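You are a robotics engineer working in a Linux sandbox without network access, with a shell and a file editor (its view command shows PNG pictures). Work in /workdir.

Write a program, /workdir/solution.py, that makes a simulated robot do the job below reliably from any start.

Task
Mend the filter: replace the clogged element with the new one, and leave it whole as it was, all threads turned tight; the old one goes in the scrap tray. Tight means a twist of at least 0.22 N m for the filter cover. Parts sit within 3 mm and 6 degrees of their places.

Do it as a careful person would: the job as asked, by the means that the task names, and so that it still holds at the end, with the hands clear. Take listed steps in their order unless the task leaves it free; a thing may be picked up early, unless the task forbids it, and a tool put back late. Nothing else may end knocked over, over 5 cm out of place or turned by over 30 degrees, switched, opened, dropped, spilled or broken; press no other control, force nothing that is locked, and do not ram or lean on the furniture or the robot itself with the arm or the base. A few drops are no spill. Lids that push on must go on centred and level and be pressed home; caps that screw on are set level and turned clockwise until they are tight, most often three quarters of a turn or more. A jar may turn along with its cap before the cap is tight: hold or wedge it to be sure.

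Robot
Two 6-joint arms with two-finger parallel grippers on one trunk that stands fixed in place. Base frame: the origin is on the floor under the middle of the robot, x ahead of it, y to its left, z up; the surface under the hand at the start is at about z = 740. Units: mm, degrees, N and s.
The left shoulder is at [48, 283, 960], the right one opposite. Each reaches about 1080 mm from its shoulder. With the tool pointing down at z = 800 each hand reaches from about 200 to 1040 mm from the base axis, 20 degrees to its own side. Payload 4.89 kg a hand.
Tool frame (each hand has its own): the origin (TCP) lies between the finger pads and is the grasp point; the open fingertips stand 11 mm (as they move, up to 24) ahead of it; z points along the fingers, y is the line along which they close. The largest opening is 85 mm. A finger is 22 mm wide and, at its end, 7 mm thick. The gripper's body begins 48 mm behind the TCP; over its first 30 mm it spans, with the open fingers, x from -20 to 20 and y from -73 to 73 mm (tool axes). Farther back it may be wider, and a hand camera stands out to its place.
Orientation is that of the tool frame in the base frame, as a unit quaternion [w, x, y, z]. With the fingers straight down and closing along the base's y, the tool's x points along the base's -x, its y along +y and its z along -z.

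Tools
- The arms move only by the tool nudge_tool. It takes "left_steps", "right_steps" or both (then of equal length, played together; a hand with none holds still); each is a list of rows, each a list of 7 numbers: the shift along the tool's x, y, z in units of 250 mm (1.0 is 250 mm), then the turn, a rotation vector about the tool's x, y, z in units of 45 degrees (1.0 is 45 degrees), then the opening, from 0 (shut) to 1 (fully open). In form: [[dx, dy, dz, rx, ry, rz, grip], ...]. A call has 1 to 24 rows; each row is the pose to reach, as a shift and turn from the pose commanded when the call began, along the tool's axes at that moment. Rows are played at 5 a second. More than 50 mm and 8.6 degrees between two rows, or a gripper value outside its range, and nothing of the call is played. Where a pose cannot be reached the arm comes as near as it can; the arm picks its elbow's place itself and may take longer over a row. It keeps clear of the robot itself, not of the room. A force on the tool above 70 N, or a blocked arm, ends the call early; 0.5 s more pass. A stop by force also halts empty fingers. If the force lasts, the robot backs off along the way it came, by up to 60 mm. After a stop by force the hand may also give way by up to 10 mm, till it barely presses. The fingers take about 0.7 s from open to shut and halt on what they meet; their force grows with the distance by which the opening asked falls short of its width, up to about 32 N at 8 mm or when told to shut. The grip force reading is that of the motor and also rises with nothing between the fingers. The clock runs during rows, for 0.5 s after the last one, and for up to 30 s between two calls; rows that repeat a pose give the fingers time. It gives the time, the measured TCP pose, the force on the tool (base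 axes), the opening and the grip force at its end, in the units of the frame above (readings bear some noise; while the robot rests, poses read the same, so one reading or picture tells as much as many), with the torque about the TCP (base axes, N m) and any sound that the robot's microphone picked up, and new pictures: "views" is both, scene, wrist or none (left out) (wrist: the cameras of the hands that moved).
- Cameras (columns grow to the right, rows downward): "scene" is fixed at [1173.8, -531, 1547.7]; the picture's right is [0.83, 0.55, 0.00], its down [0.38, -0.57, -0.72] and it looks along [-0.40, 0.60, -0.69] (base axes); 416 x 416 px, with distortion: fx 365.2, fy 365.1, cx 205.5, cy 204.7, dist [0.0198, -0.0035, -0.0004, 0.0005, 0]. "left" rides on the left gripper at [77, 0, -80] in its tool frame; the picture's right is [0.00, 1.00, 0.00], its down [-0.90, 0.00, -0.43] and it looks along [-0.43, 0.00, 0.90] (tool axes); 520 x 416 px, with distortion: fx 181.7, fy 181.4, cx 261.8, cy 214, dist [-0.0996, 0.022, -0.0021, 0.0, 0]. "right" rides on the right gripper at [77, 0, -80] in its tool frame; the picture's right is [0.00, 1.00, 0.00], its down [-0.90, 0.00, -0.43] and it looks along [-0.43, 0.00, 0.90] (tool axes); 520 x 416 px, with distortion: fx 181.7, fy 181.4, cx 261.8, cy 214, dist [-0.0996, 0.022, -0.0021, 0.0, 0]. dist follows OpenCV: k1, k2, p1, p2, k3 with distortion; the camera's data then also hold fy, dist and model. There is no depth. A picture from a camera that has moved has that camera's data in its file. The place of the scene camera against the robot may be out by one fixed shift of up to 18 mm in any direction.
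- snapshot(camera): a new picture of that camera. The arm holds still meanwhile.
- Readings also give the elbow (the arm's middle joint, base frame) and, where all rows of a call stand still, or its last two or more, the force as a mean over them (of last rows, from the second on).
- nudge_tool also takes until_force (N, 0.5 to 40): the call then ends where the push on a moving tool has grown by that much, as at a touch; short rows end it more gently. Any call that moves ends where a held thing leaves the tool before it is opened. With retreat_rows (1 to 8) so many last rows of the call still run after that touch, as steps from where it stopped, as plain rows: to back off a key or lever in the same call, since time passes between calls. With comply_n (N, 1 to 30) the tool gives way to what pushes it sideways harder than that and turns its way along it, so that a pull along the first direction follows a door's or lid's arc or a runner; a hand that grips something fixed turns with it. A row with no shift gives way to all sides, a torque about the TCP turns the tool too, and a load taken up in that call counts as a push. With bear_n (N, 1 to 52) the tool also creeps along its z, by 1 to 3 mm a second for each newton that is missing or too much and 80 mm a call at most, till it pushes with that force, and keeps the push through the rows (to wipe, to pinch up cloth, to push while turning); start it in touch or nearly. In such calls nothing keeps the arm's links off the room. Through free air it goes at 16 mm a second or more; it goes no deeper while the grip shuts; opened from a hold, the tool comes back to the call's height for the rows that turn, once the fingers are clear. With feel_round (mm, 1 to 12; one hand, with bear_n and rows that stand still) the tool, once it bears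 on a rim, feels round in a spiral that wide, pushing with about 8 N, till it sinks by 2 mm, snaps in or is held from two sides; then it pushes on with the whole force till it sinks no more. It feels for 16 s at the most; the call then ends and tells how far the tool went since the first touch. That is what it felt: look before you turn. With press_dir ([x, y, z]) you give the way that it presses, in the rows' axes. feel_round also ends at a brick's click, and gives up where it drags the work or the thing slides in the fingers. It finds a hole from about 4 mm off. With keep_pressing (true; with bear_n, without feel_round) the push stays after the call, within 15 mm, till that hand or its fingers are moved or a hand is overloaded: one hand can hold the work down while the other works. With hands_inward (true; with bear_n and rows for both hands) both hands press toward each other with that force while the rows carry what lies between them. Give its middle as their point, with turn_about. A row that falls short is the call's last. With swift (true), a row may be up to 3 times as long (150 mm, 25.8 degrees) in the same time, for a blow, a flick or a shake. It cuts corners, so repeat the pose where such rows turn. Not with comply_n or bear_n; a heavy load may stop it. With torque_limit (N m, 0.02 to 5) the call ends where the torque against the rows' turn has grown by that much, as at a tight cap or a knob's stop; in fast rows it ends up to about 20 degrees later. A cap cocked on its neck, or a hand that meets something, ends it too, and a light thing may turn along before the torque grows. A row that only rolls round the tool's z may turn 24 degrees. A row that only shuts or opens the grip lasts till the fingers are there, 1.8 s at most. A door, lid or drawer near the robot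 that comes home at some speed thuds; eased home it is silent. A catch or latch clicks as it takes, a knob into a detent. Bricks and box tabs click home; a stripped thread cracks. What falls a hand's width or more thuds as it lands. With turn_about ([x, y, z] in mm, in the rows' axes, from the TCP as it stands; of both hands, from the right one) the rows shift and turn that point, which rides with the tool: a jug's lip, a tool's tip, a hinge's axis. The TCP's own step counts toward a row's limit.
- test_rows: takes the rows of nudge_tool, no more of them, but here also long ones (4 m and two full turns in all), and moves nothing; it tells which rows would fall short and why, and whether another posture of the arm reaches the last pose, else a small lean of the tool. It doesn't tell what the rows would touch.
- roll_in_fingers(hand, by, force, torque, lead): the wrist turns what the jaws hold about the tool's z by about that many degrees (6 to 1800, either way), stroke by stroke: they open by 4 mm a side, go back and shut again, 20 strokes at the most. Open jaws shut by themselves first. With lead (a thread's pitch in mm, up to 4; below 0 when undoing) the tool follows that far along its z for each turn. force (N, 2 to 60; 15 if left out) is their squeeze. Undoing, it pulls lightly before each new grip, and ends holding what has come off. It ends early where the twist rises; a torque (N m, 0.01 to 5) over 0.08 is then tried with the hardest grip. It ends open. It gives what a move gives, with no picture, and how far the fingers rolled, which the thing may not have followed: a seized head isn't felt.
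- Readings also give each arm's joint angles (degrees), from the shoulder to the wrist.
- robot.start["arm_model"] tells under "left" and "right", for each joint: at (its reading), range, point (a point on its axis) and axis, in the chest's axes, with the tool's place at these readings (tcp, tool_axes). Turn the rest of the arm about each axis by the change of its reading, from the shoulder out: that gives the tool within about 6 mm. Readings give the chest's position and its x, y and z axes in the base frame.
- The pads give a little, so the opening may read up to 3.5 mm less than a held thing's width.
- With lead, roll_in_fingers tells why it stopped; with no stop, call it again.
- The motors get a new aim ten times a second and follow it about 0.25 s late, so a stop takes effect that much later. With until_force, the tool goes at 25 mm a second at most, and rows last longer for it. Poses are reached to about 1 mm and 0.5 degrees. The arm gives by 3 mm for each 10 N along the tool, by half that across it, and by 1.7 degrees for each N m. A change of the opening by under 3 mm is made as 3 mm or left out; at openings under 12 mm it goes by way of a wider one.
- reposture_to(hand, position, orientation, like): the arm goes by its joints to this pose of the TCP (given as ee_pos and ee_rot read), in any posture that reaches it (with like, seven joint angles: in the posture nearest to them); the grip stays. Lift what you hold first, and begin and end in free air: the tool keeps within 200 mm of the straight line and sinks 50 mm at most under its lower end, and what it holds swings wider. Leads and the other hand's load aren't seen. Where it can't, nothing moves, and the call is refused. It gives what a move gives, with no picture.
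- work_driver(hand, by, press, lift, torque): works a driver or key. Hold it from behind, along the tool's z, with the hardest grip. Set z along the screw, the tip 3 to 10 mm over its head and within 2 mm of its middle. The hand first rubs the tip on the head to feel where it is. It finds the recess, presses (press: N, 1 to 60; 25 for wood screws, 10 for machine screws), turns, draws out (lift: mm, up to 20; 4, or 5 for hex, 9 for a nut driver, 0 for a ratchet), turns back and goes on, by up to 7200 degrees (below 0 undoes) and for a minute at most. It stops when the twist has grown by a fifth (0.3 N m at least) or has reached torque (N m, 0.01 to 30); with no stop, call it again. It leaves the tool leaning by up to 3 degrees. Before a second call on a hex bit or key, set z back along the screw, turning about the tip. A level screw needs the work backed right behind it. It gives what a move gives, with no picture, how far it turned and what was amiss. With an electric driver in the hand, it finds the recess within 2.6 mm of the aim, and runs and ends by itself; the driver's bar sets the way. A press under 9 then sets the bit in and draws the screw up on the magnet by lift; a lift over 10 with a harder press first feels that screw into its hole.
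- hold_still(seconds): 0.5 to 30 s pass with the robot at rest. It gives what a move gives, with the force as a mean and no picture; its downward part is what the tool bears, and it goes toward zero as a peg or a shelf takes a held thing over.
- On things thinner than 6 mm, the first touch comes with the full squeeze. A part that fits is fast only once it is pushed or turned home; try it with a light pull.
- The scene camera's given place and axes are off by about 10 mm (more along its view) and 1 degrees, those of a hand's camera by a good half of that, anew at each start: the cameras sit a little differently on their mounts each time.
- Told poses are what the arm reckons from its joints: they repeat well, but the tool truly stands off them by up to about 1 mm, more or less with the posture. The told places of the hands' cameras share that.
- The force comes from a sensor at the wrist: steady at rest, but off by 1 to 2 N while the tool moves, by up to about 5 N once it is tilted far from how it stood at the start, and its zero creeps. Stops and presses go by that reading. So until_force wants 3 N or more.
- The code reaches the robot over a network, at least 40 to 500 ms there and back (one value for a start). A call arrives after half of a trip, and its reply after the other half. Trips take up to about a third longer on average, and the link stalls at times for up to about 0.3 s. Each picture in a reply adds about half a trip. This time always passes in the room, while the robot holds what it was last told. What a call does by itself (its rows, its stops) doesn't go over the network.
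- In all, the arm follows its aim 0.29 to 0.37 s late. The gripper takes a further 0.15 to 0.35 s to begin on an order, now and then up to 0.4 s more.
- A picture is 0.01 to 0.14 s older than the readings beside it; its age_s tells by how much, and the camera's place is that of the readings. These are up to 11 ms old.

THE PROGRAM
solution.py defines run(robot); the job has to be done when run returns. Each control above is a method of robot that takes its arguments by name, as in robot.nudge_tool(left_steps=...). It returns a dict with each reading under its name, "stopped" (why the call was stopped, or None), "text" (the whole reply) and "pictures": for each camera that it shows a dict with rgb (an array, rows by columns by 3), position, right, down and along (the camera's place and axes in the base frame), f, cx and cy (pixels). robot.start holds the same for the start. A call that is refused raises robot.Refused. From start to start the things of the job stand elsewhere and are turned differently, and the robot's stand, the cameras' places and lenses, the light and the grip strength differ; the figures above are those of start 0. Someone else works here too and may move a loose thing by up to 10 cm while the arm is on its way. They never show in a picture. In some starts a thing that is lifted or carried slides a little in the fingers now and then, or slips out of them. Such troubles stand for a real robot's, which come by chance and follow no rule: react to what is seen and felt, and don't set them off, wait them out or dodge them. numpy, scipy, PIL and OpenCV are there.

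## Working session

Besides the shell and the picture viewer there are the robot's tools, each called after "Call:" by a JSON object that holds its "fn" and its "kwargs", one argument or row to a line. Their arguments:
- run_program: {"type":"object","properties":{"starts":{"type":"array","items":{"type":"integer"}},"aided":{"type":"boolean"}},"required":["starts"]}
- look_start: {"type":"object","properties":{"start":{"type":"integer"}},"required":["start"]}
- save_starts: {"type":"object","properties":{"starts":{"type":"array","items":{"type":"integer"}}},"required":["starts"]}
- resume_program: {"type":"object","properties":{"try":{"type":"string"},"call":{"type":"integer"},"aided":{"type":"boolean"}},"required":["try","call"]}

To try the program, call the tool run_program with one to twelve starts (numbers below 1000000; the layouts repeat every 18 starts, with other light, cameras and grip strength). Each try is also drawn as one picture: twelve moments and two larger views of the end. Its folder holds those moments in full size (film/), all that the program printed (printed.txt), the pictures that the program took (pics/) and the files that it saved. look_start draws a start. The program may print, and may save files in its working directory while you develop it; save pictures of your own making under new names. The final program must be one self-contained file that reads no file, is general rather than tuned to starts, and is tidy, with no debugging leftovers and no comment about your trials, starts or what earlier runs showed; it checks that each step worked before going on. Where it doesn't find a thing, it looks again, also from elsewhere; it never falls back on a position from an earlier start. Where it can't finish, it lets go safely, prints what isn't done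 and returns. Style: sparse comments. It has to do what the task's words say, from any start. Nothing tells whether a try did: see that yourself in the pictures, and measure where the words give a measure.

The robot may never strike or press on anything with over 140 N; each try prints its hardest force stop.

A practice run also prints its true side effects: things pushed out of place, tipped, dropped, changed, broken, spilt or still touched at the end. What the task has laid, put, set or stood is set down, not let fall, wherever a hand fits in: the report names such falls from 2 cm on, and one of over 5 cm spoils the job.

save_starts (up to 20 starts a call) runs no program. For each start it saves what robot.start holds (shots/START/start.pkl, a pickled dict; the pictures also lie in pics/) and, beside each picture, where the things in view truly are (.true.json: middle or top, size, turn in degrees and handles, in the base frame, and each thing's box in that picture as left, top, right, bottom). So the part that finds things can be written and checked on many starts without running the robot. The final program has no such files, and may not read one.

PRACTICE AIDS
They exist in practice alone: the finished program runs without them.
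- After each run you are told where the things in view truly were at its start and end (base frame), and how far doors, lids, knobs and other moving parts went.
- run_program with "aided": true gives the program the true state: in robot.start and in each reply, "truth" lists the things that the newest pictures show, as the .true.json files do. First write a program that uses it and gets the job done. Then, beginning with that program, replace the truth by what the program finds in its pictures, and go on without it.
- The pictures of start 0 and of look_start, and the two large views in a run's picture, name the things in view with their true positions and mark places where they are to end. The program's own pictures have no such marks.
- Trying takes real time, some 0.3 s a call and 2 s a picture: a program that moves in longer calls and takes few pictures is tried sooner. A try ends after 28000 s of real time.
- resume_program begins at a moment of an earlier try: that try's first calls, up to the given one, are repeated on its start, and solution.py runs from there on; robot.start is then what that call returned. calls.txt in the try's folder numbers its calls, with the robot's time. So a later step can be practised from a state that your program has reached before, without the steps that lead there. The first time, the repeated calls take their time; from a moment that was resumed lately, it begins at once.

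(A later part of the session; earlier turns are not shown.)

```bash
cd /workdir; awk '/scrap old/{p=1} p' runs/020_start12/trace.txt | cut -c1-200 | grep -v 'look #' | head -330
```

```text
  247 scrap old element
  247   take old element right pick [770.3   9.4 846.7   6.9   0. ] place [ 762.1 -238.8  824.8    3.8    0. ] tilt 0.0 cost 68
  259       confirm old element: old element: [769.2  10.5 806. ] t0 off [-0.8  0.5 -0. ] true t0 q 0.32 0.17
  271       note_grip old element: held [-0.4  0.1 40.2] pitch 0.1 w 39.5 true [-1.1  0.3 40.2] t0
  279   !! Dropped  [ 761.6 -234.2  864.9    3.7    0.4]
  279 recover 
  279   let_go 
  284 search ['old element']
  284   spot old element: [ 765.6 -227.3  763.5] t90 h-87 off [-1.4  0.7 -0.5] true t90 0.43 1.00
  284   examine old element
  300     old element: [ 766.7 -228.2  763.5] t90 h92 off [-0.3 -0.2 -0.5] true t90
  300 scrap old element
  300   take old element right pick [ 766.7 -228.2  775.2   91.8    0. ] place [ 762.1 -238.8  775.2   95.2    0. ] tilt 90.0 cost 119
  305       confirm old element: old element: [ 766.2 -225.5  763.5] t90 h92 off [-0.8  2.5 -0.5] true t90 q 0.66 0.95
  311     !! Bumped a finger met something on the way down to the old element [ 766.2 -226.1  783.1   91.8   -0.2]
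  311 recover a finger met something on the way down to the old element
  311   let_go 
  315 search ['old element']
  315   spot old element: [ 766.1 -224.6  763.5] t90 h92 off [-0.9  3.4 -0.5] true t90 0.67 0.96
  315   examine old element
  330     old element: [ 767.4 -226.5  763.5] t90 h-89 off [ 0.4  1.5 -0.5] true t90
  330 scrap old element
  330   take old element right pick [ 767.4 -226.5  775.2   91.2    0. ] place [ 762.1 -238.8  775.2   95.2    0. ] tilt 90.0 cost 123
  338       confirm old element: old element: [ 766.2 -225.9  763.5] t90 h-88 off [-0.8  2.1 -0.5] true t90 q 0.69 0.96
  344     !! Bumped a finger met something on the way down to the old element [ 766.7 -225.5  783.1   91.6    0.1]
  344 recover a finger met something on the way down to the old element
  344   let_go 
  348 search ['old element']
  348   spot old element: [ 766.5 -224.2  763.5] t90 h92 off [-0.5  3.8 -0.5] true t90 0.61 0.97
  348   examine old element
  362     old element: [ 767.3 -226.4  763.5] t90 h-89 off [ 0.3  1.6 -0.5] true t90
  362 scrap old element
  362   take old element right pick [ 767.3 -226.4  775.2   91.3    0. ] place [ 762.1 -238.8  775.2   95.2    0. ] tilt 90.0 cost 122
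  371       confirm old element: old element: [ 766.1 -223.5  763.5] t90 h-88 off [-0.9  4.5 -0.5] true t90 q 0.64 0.96
  377     !! Bumped a finger met something on the way down to the old element [ 766.  -224.   778.1   92.1    0.2]
  377 recover a finger met something on the way down to the old element
  377   let_go 
  380 search ['old element']
  380   spot old element: [ 766.2 -224.7  763.5] t90 h93 off [-1.8  2.3 -0.5] true t90 0.54 0.96
  380   examine old element
  394     old element: [ 767.8 -228.1  763.5] t90 h92 off [-0.2 -1.1 -0.5] true t90
  394 scrap old element
  394   take old element right pick [ 767.8 -228.1  775.2   91.8    0. ] place [ 762.1 -238.8  775.2   95.2    0. ] tilt 90.0 cost 123
  404       confirm old element: old element: [ 767.  -225.6  763.5] t90 h92 off [-1.   1.4 -0.5] true t90 q 0.67 0.96
  410     !! Bumped a finger met something on the way down to the old element [ 767.5 -225.9  778.6   91.6    0.1]
  410 recover a finger met something on the way down to the old element
  410   let_go 
  413 search ['old element']
  413   spot old element: [ 767.4 -223.8  763.5] t90 h-89 off [-1.6  3.2 -0.5] true t90 0.62 0.98
  413   examine old element
  428     old element: [ 768.1 -228.   763.5] t90 h91 off [-0.9 -1.  -0.5] true t90
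  428 scrap old element
  428   take old element right pick [ 768.1 -228.   775.2   91.     0. ] place [ 762.1 -238.8  775.2   95.2    0. ] tilt 90.0 cost 125
  436       confirm old element: old element: [ 767.4 -225.6  763.5] t90 h91 off [-1.6  1.4 -0.5] true t90 q 0.67 0.96
  444       note_grip old element: held [-0.1  0.4 11.1] pitch -90.0 w 39.5 true [ 1.3  0.2 10.6] t90
  447     confirm tray: tray: [ 762.4 -239.2  740. ] t0 off [ -0.6  -0.2 -16. ] true t0 q 0.73 0.93
  447   set_down  right pick [ 768.1 -228.   775.2   91.     0. ] place [ 762.4 -239.2  775.2   95.2    0. ] tilt 90.0 cost 125
  458 check 
  466     confirm tray: tray: [ 762.8 -238.8  740. ] t0 off [ -0.2   0.2 -16. ] true t0 q 0.93 0.74
  466     confirm old element: old element: [ 769.8 -239.4  763.5] t90 h95 off [-0.2  0.6 -0.5] true t90 q 0.66 0.96
  466 install new element
  466   take new element left pick [736.1 168.2 820.8  -9.7   0. ] place [770.3   9.4 846.8 -20.6   0. ] tilt 0.0 cost 2
  476       confirm new element: new element: [736.2 168.2 780.1] t0 off [ 0.2 -0.8  0.1] true t0 q 0.84 0.80
  482       note_grip new element: held [-0.9 -0.7 41.6] pitch 0.4 w 39.5 true [ 0.6  0.  41.7] t0
  486   !! Dropped  [747.4  71.4 922.3 -15.7  -0. ]
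  486 recover 
  486   let_go 
  490 search ['new element']
  490   spot new element: [746.9 159.4 759.5] t90 h92 off [ 0.9  2.4 -0.5] true t90 0.83 0.94
  490   examine new element
  507     new element: [746.7 156.3 759.5] t90 h90 off [ 0.7 -0.7 -0.5] true t90
  507 check 
  523     confirm tray: tray: [ 762.7 -238.4  740. ] t0 off [ -0.3   0.6 -16. ] true t0 q 0.97 0.77
  523     confirm old element: old element: [ 769.7 -240.5  763.5] t90 h96 off [-0.3 -0.5 -0.5] true t90 q 0.65 0.96
  523 install new element
  523   bring_near new element
  523     take new element left pick [746.8 176.6 769.6 -90.1  30. ] place [ 708.4  149.4  800.4 -100.8  -60. ] tilt 0.0 cost 258
  533         confirm new element: new element: [746.7 154.1 759.5] t90 h90 off [ 0.7 -2.9 -0.5] true t90 q 0.79 0.86
  544         note_grip new element: held [-12.1  -0.6  19. ] pitch 60.0 w 39.5 true [-9.9 -0.4 17.1] t90
  545     set_down  left pick [746.8 176.6 769.6 -90.1  30. ] place [ 708.4  149.4  800.4 -100.8  -60. ] tilt 0.0 cost 258
  556       confirm new element: new element: [710.1 159.  780.1] t0 off [1.1 1.  0.1] true t0 q 0.91 0.64
  556 install new element
  556   take new element left pick [710.1 159.  820.8 -10.9   0. ] place [770.3   9.4 846.8 -20.6   0. ] tilt 0.0 cost 2
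  562       confirm new element: new element: [710.  157.3 780.1] t0 off [ 1.  -0.7  0.1] true t0 q 0.85 0.80
  574       note_grip new element: held [-0.9 -0.6 40.8] pitch 0.1 w 40.0 true [ 0.2 -0.1 40.9] t0
  578   insert  left pick [710.1 159.  820.8 -10.9   0. ] place [770.3   9.4 846.8 -20.6   0. ] tilt 0.0 cost 2
  579       check_grip : held [ 0.3 -0.6 40. ] pitch -1.5 w 40.0 true [-0.9  0.  41.3] t1
  588       sink : False at [769.9  10.3 902.4 -20.6   1.7] f [-0.2 -0.   1. ]
  589       check_grip : held [ 0.3 -0.6 40. ] pitch -1.5 w 39.5 true [-0.3 -0.  40.3] t1
  599       sink : True at [768.6  10.4 901.  -20.6   1.5] f [ 0.1 -0.2 -1. ]
  612       sink : False at [769.6  10.8 858.3 -20.6   1.5] f [-0.6  0.   0.2]
  614       check_grip : held [ 1.4 -0.6 39.5] pitch -2.8 w 39.5 true [-0.5 -0.  41. ] t1
  624       sink : True at [767.7  11.1 855.9 -20.6   2.6] f [-0.1  0.  -0.7]
  629 check 
  640     confirm new element: new element: [770.5   9.6 805.9] t0 off [ 0.5 -0.4 -0.1] true t0 q 0.47 0.19
  640 install valve
  640   take valve left pick [650.2 -50.4 773.1 -58.3   0. ] place [770.4   9.5 871.1 -50.6   0. ] tilt 0.0 cost 11
  643       confirm valve: valve: [650.2 -50.5 753. ] t0 off [ 0.2 -1.5 -0. ] true t0 q 0.98 0.38 rider 0.51
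  643     spot old element none 
  656       note_grip valve: held [ 0.2 -0.6 19.7] pitch -0.4 w 31.6 true [ 0.8  0.  19.7] t0
  659     FORCED DROP valve [650.8 -49.9 783.3 -58.4  -0.2]
  659     !! Dropped  [650.8 -49.9 783.3 -58.4  -0.2]
  659 recover 
  659   let_go 
  665 search ['valve', 'spring']
  665   spot valve: [649.7 -48.8 753. ] t0 off [0.7 0.2 0. ] true t0 0.50 0.84
  665   spot spring: [647.  -46.8 776.5] t90 h-17 off [-2.   1.2  7.5] true t0 0.42 1.15
  665   examine valve
  682     valve: [650.  -49.2 754.6] t171 h107 off [ 1.  -0.2  1.6] true t0 | spring: [647.  -46.8 776.5] t90 h-17 off [-2.   1.2  7.5] true t0
  682   examine spring
  696     spring: [649.6 -48.9 769.7] t0 off [ 0.6 -0.9  0.7] true t0
  696 check 
  714     confirm tray: tray: [ 762.9 -238.5  740. ] t0 off [ -0.1   0.5 -16. ] true t0 q 0.98 0.76
  714     confirm old element: old element: [ 769.4 -238.1  763.5] t90 h95 off [-0.6  1.9 -0.5] true t90 q 0.65 0.96
  714 check 
  730     confirm new element: new element: [770.4   9.8 806.1] t0 off [ 0.4 -0.2  0.1] true t0 q 0.42 0.20
  730 install valve
  730   bring_near valve
  730     take valve right pick [648.4 -44.1 769.3 -72.6  20. ] place [ 620.3 -244.2  763.1  -90.   -60.9] tilt 90 cost 283
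  740         confirm valve: valve: [648.7 -46.8 754.6] t171 h97 off [-0.3  2.2  1.6] true t0 q 0.87 0.46
  750         note_grip valve: held [ 0.2  0.1 16. ] pitch 151.1 w 31.6 true [-1.3 -0.  18.3] t0
  751     set_down  right pick [648.4 -44.1 769.3 -72.6  20. ] place [ 620.3 -244.2  763.1  -90.   -60.9] tilt 90 cost 283
  751       !! NoWay no free way for the right hand [647.2 -41.1 778.7 -83.   19.8]
  751 recover no free way for the right hand
  751   put_aside 
  751     set_down  right pick [648.4 -44.1 769.3 -72.6  20. ] place [ 591.7 -244.2  763.1  -84.1  -60.9] tilt 90 cost 283
  751       !! NoWay no free way for the right hand [647.2 -41.1 778.7 -83.   19.8]
  751   let_go 
  778 search ['valve']
  778   spot valve: [645.2 -39.3 754.7] t42 h-76 off [-2.8  9.7  1.7] true t0 0.39 0.53
  778   examine valve
  792     valve: [647.7 -48.5 754.4] t175 h150 off [-0.3  0.5  1.4] true t0 | spring: [649.6 -48.9 769.7] t0 off [ 0.6 -0.9  0.7] true t0
  792 check 
  803     confirm tray: tray: [ 762.8 -238.9  740. ] t0 off [ -0.2   0.1 -16. ] true t0 q 0.98 0.75
  803     confirm old element: old element: [ 769.6 -237.7  763.5] t90 h95 off [-0.4  2.3 -0.5] true t90 q 0.64 0.94
  803 check 
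  818     confirm new element: new element: [770.4   9.6 805.9] t0 off [ 0.4 -0.4 -0.1] true t0 q 0.39 0.21
  818 install valve
  818   bring_near valve
  818     take valve right pick [645.5 -47.3 768.8 150.2 -10. ] place [ 614.5 -230.6  768.    -0.    23.4] tilt 142 cost 351
  854         confirm valve: valve: [647.9 -48.7 754.4] t175 h142 off [-0.1  0.3  1.4] true t0 q 0.97 0.30
  863         note_grip valve: held [-0.   0.1 14.3] pitch -165.3 w 31.6 true [ 0.  -0.1 15.6] t0
  864     set_down  right pick [645.5 -47.3 768.8 150.2 -10. ] place [ 614.5 -230.6  768.    -0.    23.4] tilt 142 cost 351
  864       !! NoWay no free way for the right hand [645.8 -47.3 778.7 141.9 -10.1]
  864 recover no free way for the right hand
  864   put_aside 
  864     set_down  right pick [645.5 -47.3 768.8 150.2 -10. ] place [ 621.5 -176.3  768.   101.4   23.4] tilt 142 cost 351
  864       !! NoWay no free way for the right hand [645.8 -47.3 778.7 141.9 -10.1]
  864   let_go 
  892 search ['valve']
  892   spot valve none 
  897   spot valve none 
  903   spot valve: [648.4 -38.4 754.6] t142 h99 off [ 0.4 10.6  1.6] true t0 0.40 0.57
  903   examine valve
  916     valve: [647.3 -48.6 752.9] t153 h167 off [-0.7  0.4 -0.1] true t0 | spring: [649.6 -48.9 769.7] t0 off [ 1.6 -0.9  0.7] true t0
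  916 check 
  927     confirm tray: tray: [ 762.7 -239.1  740. ] t0 off [ -0.3  -0.1 -16. ] true t0 q 0.99 0.75
  927     confirm old element: old element: [ 769.5 -239.   763.5] t90 h95 off [-0.5  1.  -0.5] true t90 q 0.66 0.94
  927 check 
  943     confirm new element: new element: [770.4   9.7 805.8] t0 off [ 0.4 -0.3 -0.2] true t0 q 0.41 0.20
  943 install valve
  943   bring_near valve
  943     take valve right pick [647.3 -48.6 768.3 -12.9   0. ] place [ 620.3 -244.4  762.6  -90.   -62.8] tilt 90 cost 326
  955         confirm valve: valve: [646.1 -48.4 752.9] t153 h171 off [-1.9  0.6 -0.1] true t0 q 0.77 0.46
  964         note_grip valve: held [-0.3  0.1 15.4] pitch 152.7 w 31.1 true [-2.2  0.  15.3] t0
  965     set_down  right pick [647.3 -48.6 768.3 -12.9   0. ] place [ 620.3 -244.4  762.6  -90.   -62.8] tilt 90 cost 326
  965       !! NoWay no free way for the right hand [646.9 -48.6 778.1  -8.7   0.1]
  965 recover no free way for the right hand
  965   put_aside 
  965     set_down  right pick [647.3 -48.6 768.3 -12.9   0. ] place [ 591.7 -244.3  762.6  -84.1  -62.8] tilt 90 cost 326
  965       !! NoWay no free way for the right hand [646.9 -48.6 778.1  -8.7   0.1]
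  965   let_go 
  992 search ['valve']
  992   spot valve none 
  996   spot valve: [650.8 -38.4 754.7] t42 h-94 off [ 1.8 10.6  1.7] true t0 0.38 0.55
  996   examine valve
 1010     valve: [648.  -48.7 753.7] t175 h74 off [-1.   0.3  0.7] true t0 | spring: [649.6 -48.9 769.7] t0 off [0.6 0.1 0.7] true t0
 1010 check 
 1021     confirm tray: tray: [ 762.7 -239.   740. ] t0 off [ -0.3  -0.  -16. ] true t0 q 0.99 0.73
 1021     confirm old element: old element: [ 769.4 -238.   763.5] t90 h95 off [-0.6  2.  -0.5] true t90 q 0.66 0.94
 1021 check 
 1035     confirm new element: new element: [770.4   9.8 806. ] t0 off [ 0.4 -0.2  0. ] true t0 q 0.41 0.20
 1035 install valve
 1035   bring_near valve
 1035     take valve right pick [ 650.2  -40.8  768.  -105.9   30. ] place [ 620.3 -244.2  765.   -90.   -55. ] tilt 90 cost 331
 1049         confirm valve: valve: [648.6 -47.9 753.7] t175 h72 off [-0.4  1.1  0.7] true t0 q 0.97 0.44
 1060         note_grip valve: held [-0.3  0.1 16.8] pitch 145.1 w 31.9 true [-0.8 -0.2 17.9] t0
 1061     set_down  right pick [ 650.2  -40.8  768.  -105.9   30. ] place [ 620.3 -244.2  765.   -90.   -55. ] tilt 90 cost 331
 1061       !! NoWay no free way for the right hand [ 650.3  -40.   777.9 -108.    29.6]
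 1061 recover no free way for the right hand
 1061   put_aside 
 1061     set_down  right pick [ 650.2  -40.8  768.  -105.9   30. ] place [ 623.  -183.9  765.   -78.6  -55. ] tilt 90 cost 331
 1082 check 
 1091     confirm tray: tray: [ 762.8 -239.   740. ] t0 off [ -0.2   0.  -16. ] true t0 q 0.99 0.75
 1091     confirm old element: old element: [ 769.5 -238.4  763.5] t90 h95 off [-0.5  1.6 -0.5] true t90 q 0.65 0.94
 1091 check 
 1105     confirm new element: new element: [770.3   9.8 806.1] t0 off [ 0.3 -0.2  0.1] true t0 q 0.44 0.20
 1105 install valve
 1105   bring_near valve
 1105     take valve right pick [ 619.5 -160.8  773.4  -78.5   30. ] place [ 623.  -218.3  763.3  -81.5  -60. ] tilt 0.0 cost 438
 1116         confirm valve: valve: [ 623.  -174.5  755.5] t90 h103 off [ 0.  -0.5 -0.5] true t100 q 0.73 0.80
 1123         note_grip valve: held [ 0.2  0.  20.9] pitch 59.8 w 31.6 true [-0.2 -0.  19.3] t100
 1124     set_down  right pick [ 619.5 -160.8  773.4  -78.5   30. ] place [ 623.  -218.3  763.3  -81.5  -60. ] tilt 0.0 cost 438
 1132       confirm valve: valve: [ 618.8 -197.2  753. ] t0 off [ -2.2   4.8 -14. ] true t180 q 0.76 0.84
 1132 install valve
 1132   take valve left pick [ 618.8 -197.2  773.1  -53.6    0. ] place [770.3   9.6 871.1 -50.6   0. ] tilt 0.0 cost 7
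 1143       confirm valve: valve: [ 625.3 -209.3  753. ] t0 off [  4.3  -7.3 -14. ] true t180 q 0.73 0.80
 1143     !! Changed  [ 618.2 -197.   803.6  -53.7   -0.1]
 1143 install valve
 1143   take valve left pick [ 625.3 -209.3  773.1  -39.     0. ] place [770.3   9.6 871.1 -20.6   0. ] tilt 0.0 cost 4
 1146       confirm valve: valve: [ 627.6 -205.7  753. ] t0 off [  6.6  -3.7 -14. ] true t180 q 0.74 0.81
 1154       note_grip valve: held [ 0.1 -0.5 19.8] pitch -0.0 w 31.1 true [ 7.4 -0.3  5.8] t180
 1159   insert  left pick [ 625.3 -209.3  773.1  -39.     0. ] place [770.3   9.6 871.1 -20.6   0. ] tilt 0.0 cost 4
 1160       check_grip : held [ 0.1 -0.5 19.8] pitch -0.0 w 31.1 true [ 7.2 -0.2  5.5] t180
 1178       sink : True at [770.8   9.2 875.  -20.5   0.1] f [-0.5  0.1 -0. ]
 1183 check 
 1193     confirm valve: valve: [772.3   8.8 851.5] t0 off [ 0.3 -0.2  0.5] true t180 q 0.72 0.80
 1193 install spring
 1193   take spring left pick [649.6 -48.9 788.  -43.3   0. ] place [772.3   8.8 885.4 -20.6   0. ] tilt 0.0 cost 7
 1196       confirm spring: spring: None true [622.0, -199.0, 751.0] t180 q 0.00 0.00
 1196     spot old element none 
 1196     !! Changed  [649.9 -48.6 818.8 -43.4   0. ]
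 1198 search ['spring']
 1198   spot spring: [805.9  58.6 757.6] t0 off [183.9 257.6   6.6] true t180 0.40 0.69
 1198   examine spring
 1212     spring: None true [622.0, -199.0, 751.0] t180
 1218   spot spring: [ 622.  -200.2  750.5] t90 h-171 off [-0.  -1.2 -0.5] true t180 0.97 0.95
 1218   examine spring
 1233     spring: [ 622.5 -199.7  751.1] t0 off [ 0.5 -0.7  0.1] true t180
 1233 install spring
 1233   take spring left pick [ 622.5 -199.7  769.4   -8.6    0. ] place [772.3   8.8 885.4 -20.6   0. ] tilt 0.0 cost 7
 1239       confirm spring: spring: [ 622.3 -199.6  751.1] t0 off [ 0.3 -0.6  0.1] true t180 q 0.68 1.09
 1246       note_grip spring: held [ 0.2 -0.5 17.8] pitch 0.1 w 22.7 true [ 0.6  0.1 17.9] t180
 1251   insert  left pick [ 622.5 -199.7  769.4   -8.6    0. ] place [772.3   8.8 885.4 -20.6   0. ] tilt 0.0 cost 7
 1251       check_grip : held [ 0.2 -0.5 17.8] pitch 0.1 w 22.7 true [  67.6 -247.6  147.5] t180
 1262       sink : False at [772.7   9.1 891.3 -20.5  -0.1] f [-0.9 -0.3  1.4]
 1263       check_grip : held [ 0.2 -0.5 17.8] pitch 0.1 w 22.7 true [  68.3 -247.1  142.4] t180
 1273       sink : False at [772.3   9.5 891.2 -20.6   0.1] f [-1.1  0.   1.9]
 1274       check_grip : held [ 0.2 -0.5 17.8] pitch 0.1 w 22.4 true [  66.8 -249.7  139.4] t180
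 1279       sink : False at [773.9   9.1 892.7 -20.6  -0.2] f [-0.4  0.1  1.9]
 1280       check_grip : held [ 0.2 -0.5 17.8] pitch 0.1 w 22.4 true [  67.1 -247.6  143.4] t180
 1290       sink : False at [773.2  10.7 892.5 -20.6  -0.2] f [-0.4 -0.2  2.2]
 1291       check_grip : held [ 0.2 -0.5 17.8] pitch 0.1 w 22.4 true [  67.7 -248.5  141.8] t180
 1299       sink : False at [772.7   8.3 892.5 -20.6  -0.3] f [-0.2 -0.1  1.9]
 1300       check_grip : held [ 0.2 -0.5 17.8] pitch 0.1 w 22.4 true [  67.8 -246.1  144.1] t180
 1310       sink : False at [769.9   9.7 892.4 -20.6  -0.2] f [-0.8  0.   2.7]
 1310       check_grip : held [ 0.2 -0.5 17.8] pitch 0.1 w 22.4 true [  66.2 -247.2  143.9] t180
 1318       sink : False at [774.4   9.1 892.4 -20.6  -0.2] f [-0.4  0.1  2.3]
 1319       check_grip : held [ 0.2 -0.5 17.8] pitch 0.1 w 22.4 true [  68.8 -248.5  141.7] t180
 1328       sink : False at [772.4  10.9 891.4 -20.6   0.1] f [-0.6 -0.6  2.3]
 1329       check_grip : held [ 0.2 -0.5 17.8] pitch 0.1 w 22.4 true [  66.1 -249.7  141.3] t180
 1335       sink : False at [772.7   7.3 892.6 -20.6  -0.2] f [-0.4  0.2  2.3]
 1336       check_grip : held [ 0.2 -0.5 17.8] pitch 0.1 w 22.4 true [  68.2 -244.9  144.5] t180
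 1349       sink : False at [773.2  10.4 891.2 -20.6  -0.2] f [-1.   0.1  2.1]
 1350       check_grip : held [ 0.2 -0.5 17.8] pitch 0.1 w 22.4 true [  68.2 -249.7  141.1] t180
 1358       sink : False at [770.7   8.1 892.6 -20.6  -0.2] f [-0.6  0.   1.8]
 1359       check_grip : held [ 0.2 -0.5 17.8] pitch 0.1 w 22.4 true [  67.2 -245.9  142.4] t180
 1359     !! Bumped the spring does not go in [771.2   7.5 893.6 -20.6   0.1]
 1359 recover the spring does not go in
 1359   put_aside 
 1360     set_down  left pick [ 622.5 -199.7  769.4   -8.6    0. ] place [650.3 -50.6 769.4 -58.3   0. ] tilt 0.0 cost 7
```

```bash
cd /workdir; awk '/scrap old/{p=1} p' runs/020_start13/trace.txt | cut -c1-200 | head -150
```

```text
  248 scrap old element
  248   take old element right pick [867.4  59.6 848.2   7.5  10. ] place [ 860.4 -186.3  826.3    7.    10. ] tilt 0.0 cost 97
  261     look #18 right [867.6  58.5 908.5   7.6  10.1]
  261       confirm old element: old element: [869.4  61.  806. ] t0 off [-0.6  1.  -0. ] true t0 q 0.53 0.20
  273       look #19 right [867.2  60.7 848.8   7.6   9.8]
  273       note_grip old element: held [ 5.1  0.3 42.6] pitch -9.8 w 39.7 true [ 4.5  0.1 42.7] t0
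  277     !! Dropped  [867.3  60.4 909.1   7.7  10. ]
  277 recover 
  277   let_go 
  282 look #20 right [867.6  60.5 924.3   7.8   9.8]
  282 search ['old element']
  282   spot old element: [869.8  59.9 806. ] t0 off [-0.2 -0.1  0. ] true t0 0.48 0.20
  282   examine old element
  292     look #21 left [870.4  60.2 901.9 104.7  -0.3]
  297     look #22 left [870.   60.  901.  -14.9   0.1]
  302     look #23 left [ 869.8   60.1  900.9 -135.4    0. ]
  302     old element: [869.2  59.9 805.9] t0 off [-0.8 -0.1 -0.1] true t0
  302 scrap old element
  302   take old element right pick [866.8  59.6 848.2   7.5  10. ] place [ 860.3 -186.3  826.5    7.    10. ] tilt 0.0 cost 97
  316     look #24 right [868.6  57.5 906.7   7.2  10. ]
  316       confirm old element: old element: [869.5  60.3 805.9] t0 off [-0.5  0.3 -0.1] true t0 q 0.60 0.21
  327       look #25 right [867.   59.4 848.3   7.6   9.8]
  327       note_grip old element: held [ 4.7  0.5 42.2] pitch -9.8 w 38.9 true [ 4.2  0.2 42.2] t0
  335   look #26 right [ 860.3 -186.   866.5    7.1   10. ]
  335     confirm tray: tray: [ 855.7 -189.5  740. ] t0 off [ -4.3   0.5 -16. ] true t0 q 0.77 1.10
  335   set_down  right pick [866.8  59.6 848.2   7.5  10. ] place [ 853.3 -189.8  826.5    7.    10. ] tilt 0.0 cost 97
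  347 check 
  349   look #27 right [ 855.3 -189.5  854.4    7.1    0.2]
  354   look #28 right [ 855.3 -189.5  854.3 -113.3    0.2]
  354     confirm tray: tray: [ 859.9 -188.9  740. ] t0 off [ -0.1   1.1 -16. ] true t0 q 0.96 0.82
  354     confirm old element: old element: [ 855.1 -189.8  784.1] t0 off [0.1 1.2 0.1] true t0 q 0.41 0.79
  354 install new element
  354   take new element left pick [903.  234.3 820.8  -3.5   0. ] place [869.8  59.9 846.8 -15.3   0. ] tilt 0.0 cost 2
  365     look #29 left [902.3 234.5 856.6  -3.3   0. ]
  365       confirm new element: new element: [903.3 234.3 780.1] t0 off [-0.7  0.3  0.1] true t0 q 0.84 0.80
  377       look #30 left [903.2 233.8 821.5  -3.8   0. ]
  377       note_grip new element: held [-0.  -0.5 41.4] pitch -0.0 w 39.3 true [ 0.2  0.4 41.5] t0
  382   insert  left pick [903.  234.3 820.8  -3.5   0. ] place [869.8  59.9 846.8 -15.3   0. ] tilt 0.0 cost 2
  383       look #31 left [869.9  59.2 907.4 -15.3  -0. ]
  383       check_grip : held [ 0.9 -0.5 40.6] pitch -1.5 w 39.3 true [-0.1 -0.2 41.4] t0
  396       sink : False at [869.6  60.5 902.  -15.3   1.2] f [-1.6  0.9  0.8]
  398       look #32 left [869.7  60.5 903.2 -15.3   1.3]
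  398       check_grip : held [ 0.9 -0.5 40.6] pitch -1.5 w 39.3 true [-0.5 -0.1 41.2] t1
  413       sink : True at [868.3  60.2 899.7 -15.3   1.3] f [-0.2  0.8 -1.4]
  428       sink : True at [868.7  60.7 856.4 -15.3   1.2] f [-0.5  0.9 -1.2]
  434 check 
  439   look #33 left [ 868.9   60.9  875.9 -135.3   -0.1]
  445   look #34 left [868.8  60.3 876.1 -15.4  -0.3]
  445     confirm new element: new element: [869.3  59.9 805.9] t0 off [-0.7 -0.1 -0.1] true t0 q 0.46 0.21
  445 install valve
  445   take valve left pick [751.2  -4.2 773.1 -52.    0. ] place [869.6  59.9 871.1 -45.3   0. ] tilt 0.0 cost 10
  448     look #35 left [751.4  -3.9 817.7 -52.    0.1]
  448       confirm valve: valve: [751.2  -4.2 753. ] t0 off [-0.8 -0.2 -0. ] true t0 q 0.97 0.39 rider 0.53
  458       look #36 left [751.4  -4.3 774.  -52.5   0.1]
  458       note_grip valve: held [ 0.2 -0.6 21. ] pitch -0.1 w 31.3 true [ 0.5 -0.2 21. ] t0
  462   insert  left pick [751.2  -4.2 773.1 -52.    0. ] place [869.6  59.9 871.1 -45.3   0. ] tilt 0.0 cost 10
  464       look #37 left [869.   59.9 884.6 -45.   -0.2]
  464       check_grip : held [ 0.2 -0.6 21. ] pitch -0.1 w 31.3 true [ 0.7 -0.6 20.6] t0
  478       sink : True at [870.2  60.2 876.5 -45.2   0.3] f [ 0.1  1.3 -0.8]
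  483 check 
  488   look #38 left [ 869.5   60.1  908.2 -135.6   -0. ]
  493   look #39 left [869.9  60.  908.1 -15.3   0.1]
  493     confirm valve: valve: [869.4  60.3 851.5] t0 off [-0.6  0.3  0.5] true t0 q 0.98 0.40 rider 0.49
  493 install cover
  493   take cover left pick [779.4 209.5 796.4  -6.    0. ] place [869.8  59.9 873.4 -15.3   0. ] tilt 0.0 cost 2
  498     look #40 left [779.  209.  846.7  -6.    0. ]
  498       confirm cover: cover: [779.8 209.5 777.1] t0 off [-0.2 -0.5  0.1] true t0 q 0.89 0.97
  506       look #41 left [780.1 210.  796.3  -6.    0.2]
  506       note_grip cover: held [ 0.4 -0.5 19.2] pitch -0.2 w 60.1 true [ 0.2 -0.  19.3] t0
  512   insert  left pick [779.4 209.5 796.4  -6.    0. ] place [869.8  59.9 873.4 -15.3   0. ] tilt 0.0 cost 2
  514       look #42 left [870.   60.2 939.1 -15.1  -0.3]
  514       check_grip : held [ 0.4 -0.5 19.2] pitch -0.2 w 60.1 true [-1.3  0.3 47.1] t5
  520     !! Bumped something is in the way of the cover [870.2  60.6 907.9 -15.2   0.2]
  520 recover something is in the way of the cover
  520   put_aside 
  523     set_down  left pick [779.4 209.5 796.4  -6.    0. ] place [869.8 239.9 796.4  -3.2   0. ] tilt 0.0 cost 2
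  539 check 
  548   look #43 right [ 855.8 -190.7  854.  -112.8    0. ]
  554   look #44 right [ 855.2 -189.1  854.6    6.5   -0.1]
  554     confirm tray: tray: [ 860.  -189.3  740. ] t0 off [ -0.    0.7 -16. ] true t0 q 0.96 0.82
  554     confirm old element: old element: [ 855.1 -189.8  784.1] t0 off [0.1 1.2 0.1] true t0 q 0.41 0.79
  554 check 
  564   look #45 left [871.9  61.6 911.5 -15.1   0. ]
  569   look #46 left [ 869.9   60.1  908.1 -135.3    0.2]
  569     confirm valve: valve: [869.5  60.4 851.7] t0 off [-0.5  0.4  0.7] true t0 q 0.93 0.39 rider 0.46
  569     confirm new element: new element: None true [870.0, 60.0, 806.0] t0 q 0.00 0.00
  570 look #47 left [ 869.9   60.2  908.1 -135.3    0.2]
  570 search ['new element']
  570   spot new element: [ 542.1 -406.6  759.5] t90 h72 off [-327.9 -466.6  -46.5] true t0 0.45 0.36
  570   examine new element
  579     look #48 right [ 543.9 -407.6  809.5   45.2    0.2]
  584     look #49 right [ 542.4 -406.6  809.   -74.6   -0.1]
  589     look #50 right [ 542.2 -406.2  833.7 -164.4   -0. ]
  589     new element: None true [870.0, 60.0, 806.0] t0
  595   look #51 right [862.3   1.  962.5 -97.8 -14.7]
  595   spot new element none 
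  602   look #52 right [ 745.  -104.1 1094.5   52.8   30.4]
  602   spot new element none 
  606   look #53 right [ 869.5 -179.9  969.4  127.2    0.1]
  606   spot new element none 
  614   look #54 right [ 870.  -179.9  969.9  -52.6    0.1]
  614   spot new element none 
  623   look #55 left [ 870.   300.3  969.3 -118.9    0.2]
  623   spot new element: [ 616.7 -382.4  759.5] t90 h90 off [-253.3 -442.4  -46.5] true t0 0.46 0.44
  623   examine new element
  631     look #56 right [ 617.3 -381.9  809.8   50.1    0.2]
  637     look #57 right [ 616.7 -382.2  809.   -69.8   -0.2]
  642     look #58 right [ 616.9 -382.5  834.3 -160.2    0.2]
  642     new element: None true [870.0, 60.0, 806.0] t0
  652   look #59 left [869.4 300.3 968.    0.9  -0.1]
  652   spot new element none 
  659   look #60 left [1024.2  136.9  939.5  138.   -30.3]
  659   spot new element none 
  668   look #61 left [997.4  83.8 939.1 -12.   30. ]
  668   spot new element none 
  676   look #62 left [1010.6  241.1  938.6 -149.   -30.2]
  676   spot new element none 
  684   look #63 left [995.7 298.9 939.5   0.8  29.8]
  684   spot new element none 
  694   look #64 right [1015.  -245.5  936.5 -144.   -29.8]
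  694   spot new element none 
  702   look #65 right [ 995.8 -191.   939.     5.9   30.1]
  702   spot new element none 
  711   look #66 left [ 870.   539.5  970.2 -102.2    0. ]
  711   spot new element: [ 760.3 -184.9  759.5] t90 h-124 off [-109.7 -244.9  -46.5] true t0 0.54 0.41
  711   examine new element
  720     look #67 right [ 760.6 -185.8  808.9  -82.     0.1]
  725     look #68 right [ 760.3 -184.9  808.9   38.1    0.1]
  731     look #69 right [ 760.9 -185.4  834.2  158.2   -0.1]
  731     new element: None true [870.0, 60.0, 806.0] t0
  740   look #70 left [869.6 541.6 969.4  18.1  -0. ]
  740   spot new element none 
  748   look #71 right [ 869.1 -419.9  969.6   -9.4   -0.1]
  748   spot new element none 
  754   look #72 right [ 870.1 -420.1  969.3 -129.6    0. ]
  754   spot new element none 
  764   look #73 left [1026.8  459.7  941.1 -136.1  -30.1]
  764   spot new element none 
  772   look #74 left [998.9 512.2 938.8  13.7  30. ]
  772   spot new element none 
  781   look #75 right [ 995.9 -406.7  940.    -7.6   30.2]
  781   spot new element none 
  788   look #76 right [1003.5 -464.7  939.7 -157.5  -30. ]
  788   spot new element none 
  793   look #77 right [ 870.1 -659.1  969.2 -145.6   -0.1]
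  793   spot new element none 
  798   look #78 right [ 870.  -660.   969.7  -25.7    0.1]
  798   spot new element none 
  798   !! Failed cannot find the new element [ 870.  -660.   969.7  -25.7    0.1]
```

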